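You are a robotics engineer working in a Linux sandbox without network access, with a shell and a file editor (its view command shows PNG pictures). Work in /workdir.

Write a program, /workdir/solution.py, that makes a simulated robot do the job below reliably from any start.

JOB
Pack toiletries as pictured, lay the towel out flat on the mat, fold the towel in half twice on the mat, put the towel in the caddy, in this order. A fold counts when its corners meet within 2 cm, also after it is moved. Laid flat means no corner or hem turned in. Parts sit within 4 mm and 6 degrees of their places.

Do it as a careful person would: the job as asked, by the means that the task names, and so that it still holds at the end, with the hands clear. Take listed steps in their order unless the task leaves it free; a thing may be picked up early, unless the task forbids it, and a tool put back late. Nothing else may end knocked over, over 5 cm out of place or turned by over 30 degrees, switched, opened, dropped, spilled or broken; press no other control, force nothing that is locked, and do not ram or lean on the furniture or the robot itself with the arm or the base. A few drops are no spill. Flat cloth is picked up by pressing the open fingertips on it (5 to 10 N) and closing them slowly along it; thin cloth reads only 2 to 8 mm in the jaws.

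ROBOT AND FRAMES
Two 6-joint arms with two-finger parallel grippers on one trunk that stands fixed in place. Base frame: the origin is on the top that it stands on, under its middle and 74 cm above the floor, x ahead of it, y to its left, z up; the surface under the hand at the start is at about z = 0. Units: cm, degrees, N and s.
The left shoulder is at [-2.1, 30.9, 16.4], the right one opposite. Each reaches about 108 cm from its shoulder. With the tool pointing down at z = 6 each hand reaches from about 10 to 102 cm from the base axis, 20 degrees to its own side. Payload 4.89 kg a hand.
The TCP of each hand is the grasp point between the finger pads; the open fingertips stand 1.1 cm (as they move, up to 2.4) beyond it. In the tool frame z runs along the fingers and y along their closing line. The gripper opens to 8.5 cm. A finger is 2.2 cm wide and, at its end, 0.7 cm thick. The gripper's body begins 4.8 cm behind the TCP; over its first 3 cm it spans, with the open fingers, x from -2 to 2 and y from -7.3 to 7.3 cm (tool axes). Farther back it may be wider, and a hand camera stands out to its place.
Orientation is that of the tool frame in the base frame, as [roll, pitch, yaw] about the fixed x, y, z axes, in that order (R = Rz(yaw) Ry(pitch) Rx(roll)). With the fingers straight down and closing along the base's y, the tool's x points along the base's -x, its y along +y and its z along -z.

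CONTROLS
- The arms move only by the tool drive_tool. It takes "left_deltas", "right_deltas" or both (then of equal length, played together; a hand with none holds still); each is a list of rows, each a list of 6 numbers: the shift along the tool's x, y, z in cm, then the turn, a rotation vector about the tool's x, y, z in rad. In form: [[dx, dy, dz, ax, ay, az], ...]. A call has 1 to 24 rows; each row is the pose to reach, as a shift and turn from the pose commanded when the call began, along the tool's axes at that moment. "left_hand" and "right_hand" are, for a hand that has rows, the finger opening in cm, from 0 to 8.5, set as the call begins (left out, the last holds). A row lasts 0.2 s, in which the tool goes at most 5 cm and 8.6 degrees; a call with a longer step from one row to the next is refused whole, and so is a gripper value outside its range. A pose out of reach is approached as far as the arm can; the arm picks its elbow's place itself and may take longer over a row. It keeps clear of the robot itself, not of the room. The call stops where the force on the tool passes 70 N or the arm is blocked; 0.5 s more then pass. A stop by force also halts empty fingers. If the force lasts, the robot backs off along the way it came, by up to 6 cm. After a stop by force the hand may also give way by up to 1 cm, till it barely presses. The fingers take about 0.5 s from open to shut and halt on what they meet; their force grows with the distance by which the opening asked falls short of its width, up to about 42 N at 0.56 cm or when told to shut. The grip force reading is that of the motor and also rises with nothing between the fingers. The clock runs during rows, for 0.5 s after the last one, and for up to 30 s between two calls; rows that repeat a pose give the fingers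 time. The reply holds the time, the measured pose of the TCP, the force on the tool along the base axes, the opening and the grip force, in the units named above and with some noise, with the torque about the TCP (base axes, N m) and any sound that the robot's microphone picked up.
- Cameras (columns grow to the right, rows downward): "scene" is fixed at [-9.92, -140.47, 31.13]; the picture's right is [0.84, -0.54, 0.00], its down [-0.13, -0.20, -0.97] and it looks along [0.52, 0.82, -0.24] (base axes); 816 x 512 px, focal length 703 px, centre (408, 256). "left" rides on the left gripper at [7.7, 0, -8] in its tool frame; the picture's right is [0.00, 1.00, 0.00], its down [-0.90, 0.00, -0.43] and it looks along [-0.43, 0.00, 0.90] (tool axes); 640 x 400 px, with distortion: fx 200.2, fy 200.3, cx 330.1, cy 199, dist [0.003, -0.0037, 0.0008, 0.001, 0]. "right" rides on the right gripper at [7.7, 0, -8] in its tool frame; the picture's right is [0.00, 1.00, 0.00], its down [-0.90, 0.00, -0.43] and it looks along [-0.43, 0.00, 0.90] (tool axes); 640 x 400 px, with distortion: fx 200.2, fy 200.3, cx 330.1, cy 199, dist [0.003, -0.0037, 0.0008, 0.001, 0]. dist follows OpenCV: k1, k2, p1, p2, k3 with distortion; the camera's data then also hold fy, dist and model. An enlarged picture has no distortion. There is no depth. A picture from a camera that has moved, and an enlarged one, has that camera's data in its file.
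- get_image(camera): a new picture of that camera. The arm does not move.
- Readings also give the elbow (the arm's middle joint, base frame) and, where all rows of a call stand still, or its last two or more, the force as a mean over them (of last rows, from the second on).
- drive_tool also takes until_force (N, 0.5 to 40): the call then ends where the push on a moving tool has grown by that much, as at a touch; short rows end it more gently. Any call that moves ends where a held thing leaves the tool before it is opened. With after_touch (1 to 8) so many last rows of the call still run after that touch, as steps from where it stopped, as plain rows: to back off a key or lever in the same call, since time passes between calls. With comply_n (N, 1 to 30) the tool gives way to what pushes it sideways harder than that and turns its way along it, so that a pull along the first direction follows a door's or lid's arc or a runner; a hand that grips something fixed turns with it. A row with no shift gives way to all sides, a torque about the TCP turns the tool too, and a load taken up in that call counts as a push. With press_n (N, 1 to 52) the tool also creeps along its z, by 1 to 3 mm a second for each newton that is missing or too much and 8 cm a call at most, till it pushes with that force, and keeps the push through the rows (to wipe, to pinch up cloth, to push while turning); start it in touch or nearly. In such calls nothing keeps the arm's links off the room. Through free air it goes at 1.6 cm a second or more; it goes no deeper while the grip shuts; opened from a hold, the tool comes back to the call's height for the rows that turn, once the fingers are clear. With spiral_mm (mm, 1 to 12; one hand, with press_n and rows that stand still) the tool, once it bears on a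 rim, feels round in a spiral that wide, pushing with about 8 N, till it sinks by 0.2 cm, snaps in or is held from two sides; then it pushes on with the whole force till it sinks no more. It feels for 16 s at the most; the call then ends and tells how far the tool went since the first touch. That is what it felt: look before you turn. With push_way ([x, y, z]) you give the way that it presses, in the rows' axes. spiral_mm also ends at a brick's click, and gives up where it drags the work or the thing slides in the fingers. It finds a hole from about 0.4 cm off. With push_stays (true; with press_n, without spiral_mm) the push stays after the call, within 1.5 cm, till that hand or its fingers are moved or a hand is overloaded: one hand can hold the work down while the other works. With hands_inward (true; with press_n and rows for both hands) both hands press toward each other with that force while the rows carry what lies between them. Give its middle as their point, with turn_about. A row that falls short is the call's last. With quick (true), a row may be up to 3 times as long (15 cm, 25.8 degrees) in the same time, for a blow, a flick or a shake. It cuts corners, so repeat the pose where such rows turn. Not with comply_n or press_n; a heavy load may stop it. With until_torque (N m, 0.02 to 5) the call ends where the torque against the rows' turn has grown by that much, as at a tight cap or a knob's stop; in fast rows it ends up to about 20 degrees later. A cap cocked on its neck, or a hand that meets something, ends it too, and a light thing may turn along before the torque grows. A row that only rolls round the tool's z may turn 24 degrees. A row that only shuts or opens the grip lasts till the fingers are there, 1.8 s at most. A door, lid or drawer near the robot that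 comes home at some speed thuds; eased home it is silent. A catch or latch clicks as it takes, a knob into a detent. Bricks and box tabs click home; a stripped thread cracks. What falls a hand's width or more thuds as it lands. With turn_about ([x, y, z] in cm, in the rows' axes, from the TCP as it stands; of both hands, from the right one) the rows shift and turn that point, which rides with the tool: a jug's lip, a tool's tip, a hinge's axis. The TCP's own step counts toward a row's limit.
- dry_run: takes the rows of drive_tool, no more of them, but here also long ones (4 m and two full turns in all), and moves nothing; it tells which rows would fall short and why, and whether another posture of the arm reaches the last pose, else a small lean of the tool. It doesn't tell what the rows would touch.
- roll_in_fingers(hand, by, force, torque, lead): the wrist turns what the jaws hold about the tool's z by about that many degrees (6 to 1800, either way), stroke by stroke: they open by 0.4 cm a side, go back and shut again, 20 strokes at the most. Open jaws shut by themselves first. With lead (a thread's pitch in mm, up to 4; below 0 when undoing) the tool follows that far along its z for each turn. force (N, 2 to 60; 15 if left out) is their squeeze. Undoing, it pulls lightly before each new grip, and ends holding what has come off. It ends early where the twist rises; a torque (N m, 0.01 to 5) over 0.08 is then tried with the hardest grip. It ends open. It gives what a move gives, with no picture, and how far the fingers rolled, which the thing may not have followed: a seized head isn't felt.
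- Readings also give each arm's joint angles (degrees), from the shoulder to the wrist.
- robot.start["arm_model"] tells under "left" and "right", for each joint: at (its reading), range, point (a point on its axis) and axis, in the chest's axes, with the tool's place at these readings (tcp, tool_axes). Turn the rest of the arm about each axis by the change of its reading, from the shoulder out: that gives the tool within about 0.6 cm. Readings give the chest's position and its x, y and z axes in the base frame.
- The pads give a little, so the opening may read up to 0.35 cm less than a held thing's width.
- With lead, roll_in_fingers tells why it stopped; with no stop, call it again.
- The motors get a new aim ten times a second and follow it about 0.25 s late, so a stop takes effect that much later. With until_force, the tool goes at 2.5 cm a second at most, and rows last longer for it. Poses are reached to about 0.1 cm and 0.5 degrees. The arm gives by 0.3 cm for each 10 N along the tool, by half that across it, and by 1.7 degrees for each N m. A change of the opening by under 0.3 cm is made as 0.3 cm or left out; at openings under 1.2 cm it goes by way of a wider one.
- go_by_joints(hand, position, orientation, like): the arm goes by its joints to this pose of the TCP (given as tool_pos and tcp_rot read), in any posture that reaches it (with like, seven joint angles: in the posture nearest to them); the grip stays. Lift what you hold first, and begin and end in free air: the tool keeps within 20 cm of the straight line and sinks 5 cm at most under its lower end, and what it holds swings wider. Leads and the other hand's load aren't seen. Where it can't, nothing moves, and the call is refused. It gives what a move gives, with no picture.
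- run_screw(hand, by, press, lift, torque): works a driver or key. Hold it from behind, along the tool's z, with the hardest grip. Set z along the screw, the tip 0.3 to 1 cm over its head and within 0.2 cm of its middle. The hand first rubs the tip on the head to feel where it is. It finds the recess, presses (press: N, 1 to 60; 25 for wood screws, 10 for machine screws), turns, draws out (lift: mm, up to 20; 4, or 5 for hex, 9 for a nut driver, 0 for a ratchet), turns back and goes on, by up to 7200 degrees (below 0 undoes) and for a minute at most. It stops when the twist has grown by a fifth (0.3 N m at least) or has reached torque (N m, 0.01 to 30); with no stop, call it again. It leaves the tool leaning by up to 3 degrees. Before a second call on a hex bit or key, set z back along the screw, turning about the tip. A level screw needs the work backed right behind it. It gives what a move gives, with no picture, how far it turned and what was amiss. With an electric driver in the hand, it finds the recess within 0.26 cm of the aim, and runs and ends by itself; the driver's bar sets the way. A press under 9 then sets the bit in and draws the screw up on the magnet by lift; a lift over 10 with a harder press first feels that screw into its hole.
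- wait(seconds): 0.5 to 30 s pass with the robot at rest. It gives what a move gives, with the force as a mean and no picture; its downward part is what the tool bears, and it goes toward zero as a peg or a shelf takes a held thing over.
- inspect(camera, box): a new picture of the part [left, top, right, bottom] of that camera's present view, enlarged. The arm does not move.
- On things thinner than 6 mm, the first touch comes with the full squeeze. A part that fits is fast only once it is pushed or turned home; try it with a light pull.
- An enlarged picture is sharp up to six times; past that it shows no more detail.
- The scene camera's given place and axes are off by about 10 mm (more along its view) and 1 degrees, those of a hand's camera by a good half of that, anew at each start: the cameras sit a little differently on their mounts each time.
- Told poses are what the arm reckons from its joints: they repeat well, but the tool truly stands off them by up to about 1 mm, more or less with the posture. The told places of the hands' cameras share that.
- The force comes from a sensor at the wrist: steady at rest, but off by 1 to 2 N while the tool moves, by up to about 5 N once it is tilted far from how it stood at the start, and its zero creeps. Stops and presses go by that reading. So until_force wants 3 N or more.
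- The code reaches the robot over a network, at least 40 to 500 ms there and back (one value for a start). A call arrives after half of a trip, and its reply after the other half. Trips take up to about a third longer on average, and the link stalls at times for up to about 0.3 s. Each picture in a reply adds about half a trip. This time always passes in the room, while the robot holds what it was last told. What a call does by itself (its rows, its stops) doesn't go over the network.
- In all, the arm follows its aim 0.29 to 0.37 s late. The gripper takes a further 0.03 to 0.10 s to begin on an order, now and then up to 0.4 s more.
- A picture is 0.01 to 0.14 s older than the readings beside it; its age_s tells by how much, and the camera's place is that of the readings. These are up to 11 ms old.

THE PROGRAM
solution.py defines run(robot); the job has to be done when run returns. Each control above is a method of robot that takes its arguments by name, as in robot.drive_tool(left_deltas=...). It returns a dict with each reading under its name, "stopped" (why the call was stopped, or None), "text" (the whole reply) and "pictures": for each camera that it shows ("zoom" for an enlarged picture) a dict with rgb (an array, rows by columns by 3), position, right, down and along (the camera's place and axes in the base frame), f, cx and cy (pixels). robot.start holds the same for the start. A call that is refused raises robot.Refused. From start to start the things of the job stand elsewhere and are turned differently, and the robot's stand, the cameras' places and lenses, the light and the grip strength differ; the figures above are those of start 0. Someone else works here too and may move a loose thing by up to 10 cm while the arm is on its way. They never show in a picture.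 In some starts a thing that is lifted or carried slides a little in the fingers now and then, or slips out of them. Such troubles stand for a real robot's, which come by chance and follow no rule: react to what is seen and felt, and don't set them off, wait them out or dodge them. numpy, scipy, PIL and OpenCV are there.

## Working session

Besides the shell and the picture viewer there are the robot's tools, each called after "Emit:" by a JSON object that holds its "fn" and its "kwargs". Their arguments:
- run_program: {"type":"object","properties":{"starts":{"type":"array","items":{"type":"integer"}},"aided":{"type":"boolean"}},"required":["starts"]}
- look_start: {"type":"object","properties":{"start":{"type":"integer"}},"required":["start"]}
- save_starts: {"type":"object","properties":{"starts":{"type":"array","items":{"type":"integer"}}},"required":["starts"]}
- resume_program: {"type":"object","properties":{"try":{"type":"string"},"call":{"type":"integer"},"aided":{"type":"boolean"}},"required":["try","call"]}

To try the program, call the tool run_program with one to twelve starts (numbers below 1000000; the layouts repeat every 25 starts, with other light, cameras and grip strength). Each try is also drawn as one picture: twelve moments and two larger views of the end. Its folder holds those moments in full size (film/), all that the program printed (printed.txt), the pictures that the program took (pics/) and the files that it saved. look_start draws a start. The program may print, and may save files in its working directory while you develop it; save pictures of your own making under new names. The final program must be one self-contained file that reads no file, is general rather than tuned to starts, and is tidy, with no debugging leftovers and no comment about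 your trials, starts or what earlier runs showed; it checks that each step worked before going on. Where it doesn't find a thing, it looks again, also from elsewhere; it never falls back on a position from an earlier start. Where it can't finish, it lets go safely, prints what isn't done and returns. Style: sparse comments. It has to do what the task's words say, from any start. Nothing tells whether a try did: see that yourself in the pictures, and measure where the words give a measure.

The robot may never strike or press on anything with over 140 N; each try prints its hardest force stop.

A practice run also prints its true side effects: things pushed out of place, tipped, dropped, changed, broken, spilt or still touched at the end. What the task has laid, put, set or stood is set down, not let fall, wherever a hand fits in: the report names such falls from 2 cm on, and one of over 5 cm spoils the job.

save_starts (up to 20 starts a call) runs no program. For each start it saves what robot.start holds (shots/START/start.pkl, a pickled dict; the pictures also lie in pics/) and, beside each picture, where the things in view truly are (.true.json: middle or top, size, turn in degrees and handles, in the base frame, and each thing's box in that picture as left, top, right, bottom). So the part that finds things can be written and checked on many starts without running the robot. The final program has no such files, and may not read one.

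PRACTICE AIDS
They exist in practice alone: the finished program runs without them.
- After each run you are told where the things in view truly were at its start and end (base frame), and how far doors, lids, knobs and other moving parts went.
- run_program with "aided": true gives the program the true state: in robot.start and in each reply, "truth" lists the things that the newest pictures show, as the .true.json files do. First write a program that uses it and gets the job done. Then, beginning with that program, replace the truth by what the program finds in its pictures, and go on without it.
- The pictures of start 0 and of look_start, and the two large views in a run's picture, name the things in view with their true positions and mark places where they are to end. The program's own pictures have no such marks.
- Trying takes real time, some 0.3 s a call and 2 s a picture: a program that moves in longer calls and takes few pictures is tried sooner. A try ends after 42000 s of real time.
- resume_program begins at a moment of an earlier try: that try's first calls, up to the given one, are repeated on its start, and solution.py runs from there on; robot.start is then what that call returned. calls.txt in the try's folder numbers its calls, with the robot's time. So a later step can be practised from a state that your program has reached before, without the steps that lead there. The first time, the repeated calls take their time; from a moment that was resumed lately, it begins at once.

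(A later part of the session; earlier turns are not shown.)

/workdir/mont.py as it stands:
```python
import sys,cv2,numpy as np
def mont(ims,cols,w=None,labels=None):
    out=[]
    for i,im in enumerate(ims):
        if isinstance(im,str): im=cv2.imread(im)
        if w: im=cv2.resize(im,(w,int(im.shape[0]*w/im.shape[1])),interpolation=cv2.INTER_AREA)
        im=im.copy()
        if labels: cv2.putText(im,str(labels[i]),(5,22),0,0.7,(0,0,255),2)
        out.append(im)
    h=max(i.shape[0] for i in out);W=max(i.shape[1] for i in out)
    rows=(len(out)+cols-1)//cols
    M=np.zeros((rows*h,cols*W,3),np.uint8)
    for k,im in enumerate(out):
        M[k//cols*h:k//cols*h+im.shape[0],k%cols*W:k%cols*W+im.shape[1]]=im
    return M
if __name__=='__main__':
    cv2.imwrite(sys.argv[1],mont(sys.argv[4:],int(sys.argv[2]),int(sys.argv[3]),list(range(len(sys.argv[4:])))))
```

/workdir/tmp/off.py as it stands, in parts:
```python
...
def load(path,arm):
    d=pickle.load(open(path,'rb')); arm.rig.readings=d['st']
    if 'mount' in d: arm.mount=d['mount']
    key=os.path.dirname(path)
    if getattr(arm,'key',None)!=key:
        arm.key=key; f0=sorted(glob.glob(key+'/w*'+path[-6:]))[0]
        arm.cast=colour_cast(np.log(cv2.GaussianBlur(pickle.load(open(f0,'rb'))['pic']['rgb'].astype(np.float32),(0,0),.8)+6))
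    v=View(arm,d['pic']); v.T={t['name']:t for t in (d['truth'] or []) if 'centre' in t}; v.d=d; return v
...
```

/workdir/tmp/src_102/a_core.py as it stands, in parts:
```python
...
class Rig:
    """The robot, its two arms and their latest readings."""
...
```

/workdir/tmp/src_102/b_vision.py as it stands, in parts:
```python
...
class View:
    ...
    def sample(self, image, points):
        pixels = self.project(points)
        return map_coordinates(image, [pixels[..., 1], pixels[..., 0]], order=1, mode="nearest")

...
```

View /workdir/runs/104_start201/film.png

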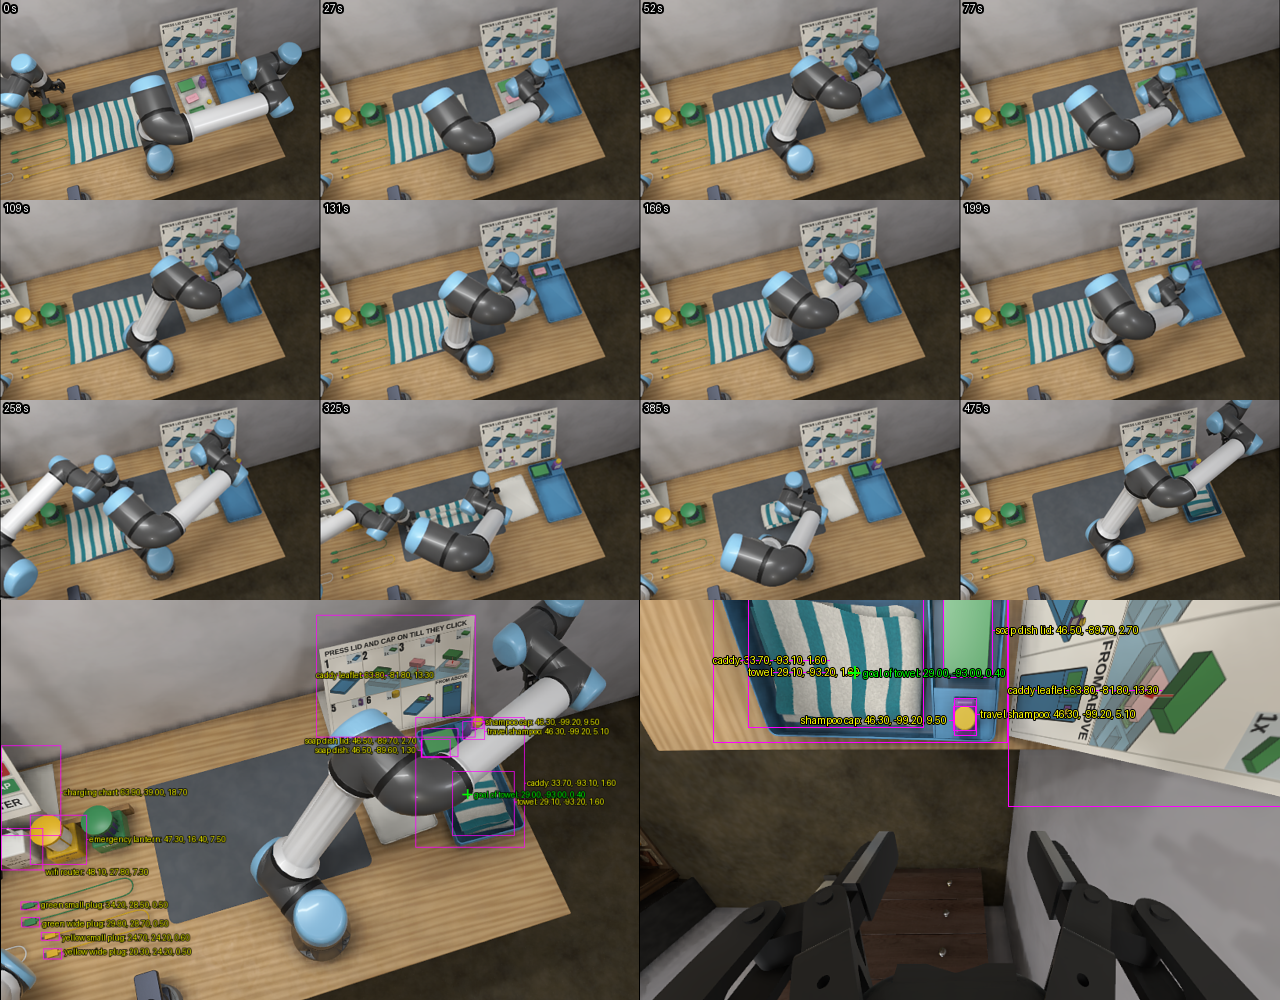

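```bash
cd /workdir && cp solution.py tmp/final_104.py && ls runs/104_start201 runs/104_start201/film; ls runs/104_start201/pics | tail -8; cat runs/104_start*/printed.txt
```

```text
runs/104_start201:
calls.txt
film
film.png
pics
printed.txt
solution.py

runs/104_start201/film:
00_0s.png
01_27s.png
02_52s.png
03_77s.png
04_109s.png
05_131s.png
06_166s.png
07_199s.png
08_258s.png
09_325s.png
10_385s.png
11_475s.png
253_zoom.json
253_zoom.png
260_zoom.json
260_zoom.png
262_zoom.json
262_zoom.png
264_zoom.json
264_zoom.png
```

```bash
cd /workdir; ls runs | tail -30; ls runs/102_start44 | head -70 | tr '\n' ' '; cat lg.sh; ./lg.sh 102_start44 88 106 230; ./lg.sh 102_start44 156 168 230
```

```text
101_start44
101_start54
101_start63
101_start64
101_start67
101_start69
102_start30
102_start33
102_start37
102_start38
102_start41
102_start42
102_start44
102_start54
102_start59
102_start64
102_start67
102_start69
103_start30
103_start33
103_start41
103_start44
103_start54
103_start59
103_start64
103_start67
104_start201
104_start203
104_start208
104_start219
calls.txt film film.png log.txt pics printed.txt solution.py w004_find_caddy_r.pkl w006_find_caddy_r.pkl w009_find_caddy_r.pkl w011_find_caddy_r.pkl w013_look_down_on_r.pkl w015_look_down_on_r.pkl w018_pick_r.pkl w023__drop_r.pkl w029_look_down_on_r.pkl w031_look_down_on_r.pkl w033_look_down_on_r.pkl w035_look_down_on_r.pkl w037_look_down_on_r.pkl w040_pick_r.pkl w045__drop_r.pkl w051_look_down_on_r.pkl w053_look_down_on_r.pkl w055_look_down_on_r.pkl w057_look_down_on_r.pkl w059_look_down_on_r.pkl w062_pick_r.pkl w067__drop_r.pkl w073_look_down_on_r.pkl w075_look_down_on_r.pkl w083_look_down_on_r.pkl w085_look_down_on_r.pkl w087_look_down_on_r.pkl w090_pick_r.pkl w096_look_down_on_r.pkl w098_look_down_on_r.pkl w108_look_down_on_r.pkl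 w110_look_down_on_r.pkl w120_look_down_on_r.pkl w122_look_down_on_r.pkl w132_look_down_on_r.pkl w134_look_down_on_r.pkl w137_pick_r.pkl w142_place_r.pkl w150_look_down_on_r.pkl w152_look_down_on_r.pkl w154_look_down_on_r.pkl w157_pick_r.pkl w161_place_r.pkl w165_look_down_on_r.pkl w167_look_down_on_r.pkl w170_pick_r.pkl w174_place_r.pkl w185_look_down_on_r.pkl w187_find_mat_r.pkl w190_find_mat_l.pkl w192_find_mat_l.pkl w194_find_mat_l.pkl w197_overview_l.pkl w199_overview_l.pkl w201_overview_l.pkl w211_overview_l.pkl w214_look_closely_l.pkl w215_look_closely_r.pkl w222_aim_l.pkl w223_aim_r.pkl w225_aim_l.pkl w226_aim_r.pkl w235_overview_l.pkl #!/bin/bash
# lg.sh RUN FROM TO : compact log between call numbers
awk -v a=$2 -v b=$3 '/^[0-9]+ /{n=$1} /^w[0-9]+/{n=substr($1,2,3)+0} n>=a&&n<=b' runs/$1/log.txt | sed -E "s/\[.head pan[^]]*\].\]//; s/'(right|left)_hand'/h/; s/'until_force'/uf/; s/'press_n'/pn/; s/stopped in row//; s/ +/ /g; s/, /,/g; s/-?180\.0,-?0\.[01],//; s/-?179\.[89],-?0\.[01],//" | cut -c1-${4:-200}
88 <genexpr> r t=155.4 p=[37.04,-21.69,14.48] r=[-177.4] F=[0.0,-0.5,-0.5] o=4.36 g=0.1 {h: 4.4} 
89 pick r t=156.9 p=[36.91,-21.66,13.27] r=[-177.4] F=[0.0,-0.2,0.1] o=4.36 g=0.0 {uf: 8} 
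w090_pick_r
 # close [ 36.97 -21.67 0.38 2.89] [[0.5 0.96] [0.31 0.94] [0.64 0.93]]
91 grip r t=159.8 p=[36.9,-21.7,8.86] r=[-179.9,0.4,-176.9] F=[-0.1,-0.2,0.3] o=4.36 g=0.1 {uf: 6} 
92 grip r t=161.2 p=[36.93,-21.69,8.89] r=[-179.6,0.1,-176.9] F=[-1.0,-0.5,3.1] o=2.8 g=18.1 {h: 2.1} 
 = travel shampoo [37.1,-21.7,5.1] 3.0 0
93 carry r t=162.8 p=[37.32,-23.69,13.0] r=[169.1] F=[-0.1,0.1,-0.1] o=2.08 g=0.0 STOP row 6 (right hand): the held thing left the tool; the commanded pose is now the measured one 
 = travel shampoo [29.8,-22.1,2.8] 2.0 87
 = shampoo cap [24.8,-22.2,1.3] 93.0 0
 # SETBACK carry:expect(arrived)
94 rise r t=163.9 p=[37.28,-23.71,14.51] r=[169.1] F=[0.2,-0.5,-0.1] o=2.08 g=0.0 
95 <genexpr> r t=167.4 p=[37.32,-29.41,14.5] r=[90.0] F=[0.1,0.1,0.3] o=2.08 g=0.0 
w096_look_down_on_r
97 <genexpr> r t=169.6 p=[36.52,-20.82,14.47] r=[90.1] F=[-0.5,-0.8,0.3] o=2.08 g=0.1 
w098_look_down_on_r
 # upright shampoo [ 30.14 -22.24 -1.49 2.99] 4.82
 # other [ 34.19 -21.99 2.53 -178.11] 86.95 0.44
 # resettle shampoo [ 29.64 -22.14 2.77 1.89] [9.1 2.73 4.34] 0 [ 36.81 -37.2 2.57 57.56]
99 <genexpr> r t=174.6 p=[29.7,-22.07,14.49] r=[179.9,0.2,-178.1] F=[0.5,0.0,0.1] o=4.8 g=0.0 {h: 4.7} 
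100 grip r t=180.0 p=[29.52,-22.28,3.48] r=[-179.7,-0.2,-178.1] F=[-0.2,-0.4,0.1] o=4.8 g=0.1 {uf: 6} 
101 grip r t=181.7 p=[29.61,-22.21,3.5] r=[-179.7,-0.2,-178.1] F=[0.0,-0.5,0.2] o=2.8 g=17.4 {h: 2.0} 
 = travel shampoo [29.7,-22.2,2.8] 12.0 87
 = shampoo cap [24.8,-22.2,1.3] 91.0 1
102 carry r t=185.6 p=[36.73,-37.34,7.41] r=[-179.7,-0.1,-122.6] F=[0.0,-0.1,-0.6] o=2.8 g=17.8 
 = travel shampoo [36.9,-37.2,6.4] 63.0 84
 = shampoo cap [24.8,-22.2,1.3] 91.0 0
103 put_down r t=186.9 p=[36.84,-37.33,6.81] r=[-122.6] F=[0.2,0.1,-0.3] o=2.88 g=0.1 {uf: 4} STOP row 4 (right hand): the force on the tool passed its limit at 182 N (the readings are from after the stop); the commanded pose is n
 = travel shampoo [36.9,-37.3,2.6] -3.0 90
104 put_down r t=188.1 p=[36.81,-37.32,6.9] r=[-179.7,-0.1,-122.6] F=[0.0,-0.9,0.4] o=4.48 g=0.0 {h: 4.5} 
 = travel shampoo [36.9,-37.3,2.6] -2.0 90
105 resettle r t=190.2 p=[36.79,-37.33,11.89] r=[-179.7,-0.1,-122.6] F=[-0.1,-0.2,0.0] o=4.48 g=0.0 
 # SETBACK pack:raise Setback
106 rise r t=191.5 p=[36.76,-37.31,14.5] r=[-179.7,-0.1,-122.6] F=[-0.3,-0.2,-0.2] o=4.48 g=0.1 
156 pick r t=294.6 p=[24.61,-22.26,5.76] r=[-179.7,-0.1,90.1] F=[-0.1,-0.5,0.6] o=4.24 g=0.1 {uf: 8} 
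w157_pick_r
 # close [ 24.64 -22.3 0.34 -2.22] [[0.93 0.87] [0.67 0.84] [0.4 0.92]]
158 grip r t=296.8 p=[24.62,-22.28,2.97] r=[179.9,0.2,89.6] F=[0.2,-1.1,0.3] o=4.24 g=0.0 {uf: 6} 
159 grip r t=298.5 p=[24.62,-22.28,2.97] r=[179.9,0.2,89.6] F=[0.1,-0.9,0.4] o=2.6 g=18.0 {h: 1.9} 
 = shampoo cap [24.7,-22.2,1.3] 91.0 0
160 carry r t=302.9 p=[39.19,-35.25,7.17] r=[179.8,-0.3,87.6] F=[-0.2,-0.2,0.2] o=2.6 g=18.6 
 = shampoo cap [39.3,-35.2,5.5] 89.0 0
w161_place_r
 # slid [0. 0. 0.] [ 36.41 -37.13 0. -2.37]
162 place r t=305.2 p=[42.45,-37.94,13.66] r=[87.6] F=[0.2,-0.6,0.3] o=1.96 g=0.2 STOP row 8 (right hand): the held thing left the tool; the commanded pose is now the measured one ['heard: thud']
 = shampoo cap [40.2,-35.8,1.3] 97.0 0
 # SETBACK place:expect(arm.move(at_height(arm.pose,goal[2,3] + a
163 rise r t=306.4 p=[42.46,-37.91,14.63] r=[87.7] F=[0.1,-0.3,0.2] o=1.96 g=0.1 
164 <genexpr> r t=308.1 p=[39.18,-40.9,14.53] r=[89.6] F=[0.5,-0.1,0.0] o=1.96 g=0.1 
w165_look_down_on_r
166 <genexpr> r t=310.2 p=[33.04,-34.72,14.52] r=[-179.8,-0.2,90.1] F=[0.5,-0.4,0.6] o=1.96 g=0.1 
w167_look_down_on_r
 # upright shampoo cap [ 40.07 -35.85 0.43 89.15] 0.87
 # other [ 40.24 -36.1 0.39 176.15] 13.90 0.70
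 # hollow shampoo cap 0.38
168 <genexpr> r t=312.8 p=[40.09,-35.81,14.47] r=[90.2] F=[-0.1,-0.3,0.6] o=4.24 g=0.1 {h: 4.2} 
```

```bash
cd /workdir && cat tmp/g1.py; echo ------; cat tmp/c2.py; echo -----; cat crop.py; echo ----; cat see.py; cat tmp/off.py
```

```text
import sys,re,ast
exec(open('/workdir/tmp/off.py').read())
rig=Rig(Fake); rows=[]
def ld(f): return load(f,rig.left if f.endswith('l.pkl') else rig.right)
def slant(t, y0, y1, z, xs=(2,9)):
    c=t.corner(-1,-1)
    g=np.stack(np.meshgrid(np.arange(*xs,.1),np.arange(y0,y1,.1),[z],indexing='ij'),-1)[:,:,0]+(*c,0)
    im=t.view.sample(t.view.log[...,1]-t.view.log[...,0],apply(t.base,g))
    a,b=np.gradient(cv2.GaussianBlur(im,(0,0),1.5)); w=np.hypot(a,b); ok=(w>0.04)&(abs(b)>2.5*abs(a))
    return -np.degrees(np.arctan((a*np.sign(b))[ok].sum()/abs(b)[ok].sum()))
def edge(t,y,side,level,half=1.5):
    o=t.outline(level); o=o[abs(o[:,1]-y)<half]; m=(o[:,0].max()+o[:,0].min())/2
    return np.median(o[side*(o[:,0]-m)>3,0])
for d in sum((sorted(glob.glob(f'runs/{r}_*')) for r in sys.argv[1:]),[]):
    fs=sorted(glob.glob(d+'/w*.pkl')); k=max(i for i,f in enumerate(fs) if 'look_closely' in f)
    ov=[f for f in fs[:k] if 'overview' in f][-1]; aim=[f for f in fs[k:] if '_aim_' in f][-1]; end=[f for f in fs[k:] if 'overview' in f][0]
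    v=ld(ov); m=frame(38.5,v.T['towel']['centre'][1]); t=Towel(v,m).centred(); c_once=np.array(v.T['towel']['own_corners'])
    cl=Towel(ld(fs[k]),t.base,t.level); grip=cl.corner(-1,1)+(6.9,-4.2)
    va=ld(aim); h=Towel(va,t.base,t.level); hand=apply(inv(t.base),spot(va.arm.pose))[:2]; cr=h.corner(-1,-1)
    c=apply(inv(t.base),np.array(ld(end).T['towel']['own_corners']))
    tx=(c[0,0]+c[3,0]-c[1,0]-c[2,0])/2; ty=(c[0,1]+c[3,1]-c[1,1]-c[2,1])/2
    co=apply(inv(t.base),c_once); ch=apply(inv(t.base),np.array(va.T['towel']['own_corners']))
    true_d=(hand[0]-(ch[1,0]+ch[2,0])/2)-(grip[0]-(co[0,0]+co[3,0])/2)
    far_d=(hand[0]-edge(h,cr[1]+2.5,1,1.0))-(grip[0]-edge(cl,grip[1]+1.5,1,1.0))
    far_o=(hand[0]-cr[0]-(edge(t,-18,1,1.0)-t.corner(-1,-1)[0]))-(grip[0]-edge(t,18,1,1.0))
    sag=edge(t,0,1,1,4)-(edge(t,18,1,1)+edge(t,-18,1,1))/2
    sagn=edge(t,0,-1,1,4)-(edge(t,18,-1,1)+edge(t,-18,-1,1))/2
    s_low=slant(h,1.5,7,1.2,(2,12)); s_top=slant(h,16.5,20.5,2.8); s_low0=slant(t,1.5,7,1.2,(2,12)); s_top0=slant(t,24,30,1.2); s_end0=slant(t,35,41,1.2,(2,12))
    rows.append([tx,ty,true_d,far_d,far_o,sag,sagn,s_low,s_top,s_low0,s_top0,s_end0,hand[1]-cr[1],va.arm.side])
    print(d[5:],np.array(rows[-1]))
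R=np.array(rows); np.save('tmp/g1.npy',R); names='tx ty true_d far_d far_o sag sagn s_low s_top s_low0 s_top0 s_end0 hy side'.split()
print(dict(zip(names,np.corrcoef(R.T)[0].round(2)))); print(R.mean(0),R.std(0))
------
import sys
exec(open('/workdir/tmp/off.py').read())
rig=Rig(Fake); ims=[]; names=[]
for s in sys.argv[3:]:
  for pat in sys.argv[2].split(','):
    f=sorted(glob.glob(f'/workdir/runs/{sys.argv[1]}_start{s}/w*_{pat}_*.pkl'))[-1]
    v=load(f,rig.left if f.endswith('l.pkl') else rig.right); c=np.array(v.T['towel']['own_corners'][1])
    g=np.stack(np.meshgrid(np.arange(17,-3,-.07),np.arange(25,-3,-.07),[1.6],indexing='ij'),-1)[:,:,0]+c*(1,1,0)
    im=np.dstack([v.sample(v.rgb[...,k],g) for k in (2,1,0)]).astype(np.uint8).copy()
    ims.append(im); names.append(f.split('start')[1][:-4])
cv2.imwrite('/workdir/tmp/m.jpg',mont(ims,2*len(sys.argv[2].split(',')) if len(sys.argv[2].split(','))<4 else 4,330,names)); print(len(ims))
-----
# crop.py cols name... : top-down rectified crops of saved views (RUN_startN/wNNN) around the mat -> tmp/m.jpg
import sys
exec(open('/workdir/tmp/off.py').read())
rig=Rig(Fake); ims=[]; names=[]
for a in sys.argv[2:]:
    r,s,n=a.split(':')
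    for f in sorted(glob.glob(f'/workdir/runs/{r}_start{s}/w{n}*.pkl')+glob.glob(f'/workdir/runs/{r}_start{s}_*/w{n}*.pkl')):
        v=load(f,rig.left if f.endswith('l.pkl') else rig.right); c=np.array(v.T['towel']['centre'])
        g=np.stack(np.meshgrid(np.arange(17,-17,-.1),np.arange(27,-27,-.1),[0],indexing='ij'),-1)[:,:,0]+c
        im=np.dstack([v.sample(v.rgb[...,k],g) for k in (2,1,0)]).astype(np.uint8).copy()
        ims.append(im); names.append(f.split('start')[1][:-4])
cv2.imwrite('/workdir/tmp/m.jpg',mont(ims,int(sys.argv[1]),min(540,1600//int(sys.argv[1])),names)); print(len(ims))
----
# see.py RUN_GLOB PATTERN [cols] [width]: montage of saved views -> tmp/m.jpg
import sys,glob,pickle,re,cv2
from mont import mont
fs=[f for f in sorted(glob.glob(f'runs/{sys.argv[1]}/w*.pkl')) if re.search(sys.argv[2],f.split('/')[-1])]
cv2.imwrite('tmp/m.jpg',mont([pickle.load(open(f,'rb'))['pic']['rgb'][...,::-1] for f in fs],int(sys.argv[3]) if len(sys.argv)>3 else 4,int(sys.argv[4]) if len(sys.argv)>4 else 480,[f.split('start')[1][:-4] for f in fs])); print(len(fs))
import pickle,glob,time,sys,os
sys.path.insert(0,'/workdir')
for f in sorted(glob.glob('/workdir/src/[a-e]_*.py')): exec(compile(open(f).read(),f,'exec'))
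from mont import mont
np.set_printoptions(precision=2,suppress=True,linewidth=200)
NAMES={CADDY:'caddy',DISH:'soap dish',SOAP:'pink soap',LID:'soap dish lid',BOTTLE:'travel shampoo',CAP:'shampoo cap'}
class Fake: start={}
def load(path,arm):
    d=pickle.load(open(path,'rb')); arm.rig.readings=d['st']
    if 'mount' in d: arm.mount=d['mount']
    key=os.path.dirname(path)
    if getattr(arm,'key',None)!=key:
        arm.key=key; f0=sorted(glob.glob(key+'/w*'+path[-6:]))[0]
        arm.cast=colour_cast(np.log(cv2.GaussianBlur(pickle.load(open(f0,'rb'))['pic']['rgb'].astype(np.float32),(0,0),.8)+6))
    v=View(arm,d['pic']); v.T={t['name']:t for t in (d['truth'] or []) if 'centre' in t}; v.d=d; return v
def tpose(T,th):
    t=T[NAMES[th]]; return frame(*t['centre'][:2],t['foot_top_z'][0],t['yaw']+(90 if th is CADDY else 0))
def err(a,b): return np.r_[spot(a)-spot(b),wrap(heading(a)-heading(b),180)]
def draw(v,*masks):
    im=v.rgb[...,::-1].astype(np.uint8).copy()
    for m,c in zip(masks,[(0,0,255),(255,255,255),(0,255,255),(255,0,255)]*5):
        cv2.drawContours(im,cv2.findContours(m.astype(np.uint8),cv2.RETR_LIST,cv2.CHAIN_APPROX_NONE)[0],-1,c,1)
    return im
def note(*a): pass
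```

```bash
cd /workdir && ls runs | awk -F_ '{print $1}' | uniq | tail -12 | tr '\n' ' '; for r in 100 101 102 103; do echo $r $(ls runs/${r}_*/w*aim* 2>/dev/null | wc -l); done
cat > tmp/k1.py <<'E'
import sys
exec(open('/workdir/tmp/off.py').read())
rig=Rig(Fake); ims=[]; names=[]
for a in sys.argv[1:]:
    fs=sorted(glob.glob(f'runs/{a.replace(":","_start")}/w*.pkl')); k=[i for i,f in enumerate(fs) if 'look_closely' in f][0]
    e=next(i for i in range(k,len(fs)) if 'overview' in fs[i])
    for f in sorted(fs[e-2:e],key=lambda f:f[-5])+[fs[e]]:
        v=load(f,rig.left if f.endswith('l.pkl') else rig.right); c=np.array(v.T['towel']['own_corners']); c=(c[0]+c[1])/2*(1,1,0)
        g=np.stack(np.meshgrid(np.arange(18,-3,-.09),np.arange(25,-25,-.09),[1.0],indexing='ij'),-1)[:,:,0]+c
        ims.append(np.dstack([v.sample(v.rgb[...,k],g) for k in (2,1,0)]).astype(np.uint8).copy()); names.append(f.split('start')[1][:-4])
cv2.imwrite('/workdir/tmp/m.jpg',mont(ims,3,555,names))
E
python3 tmp/k1.py 103:54 102:38 103:64 103:67
```

```text
093 094 095 096 097 098 099 100 101 102 103 104 100 11
101 73
102 30
103 39
```

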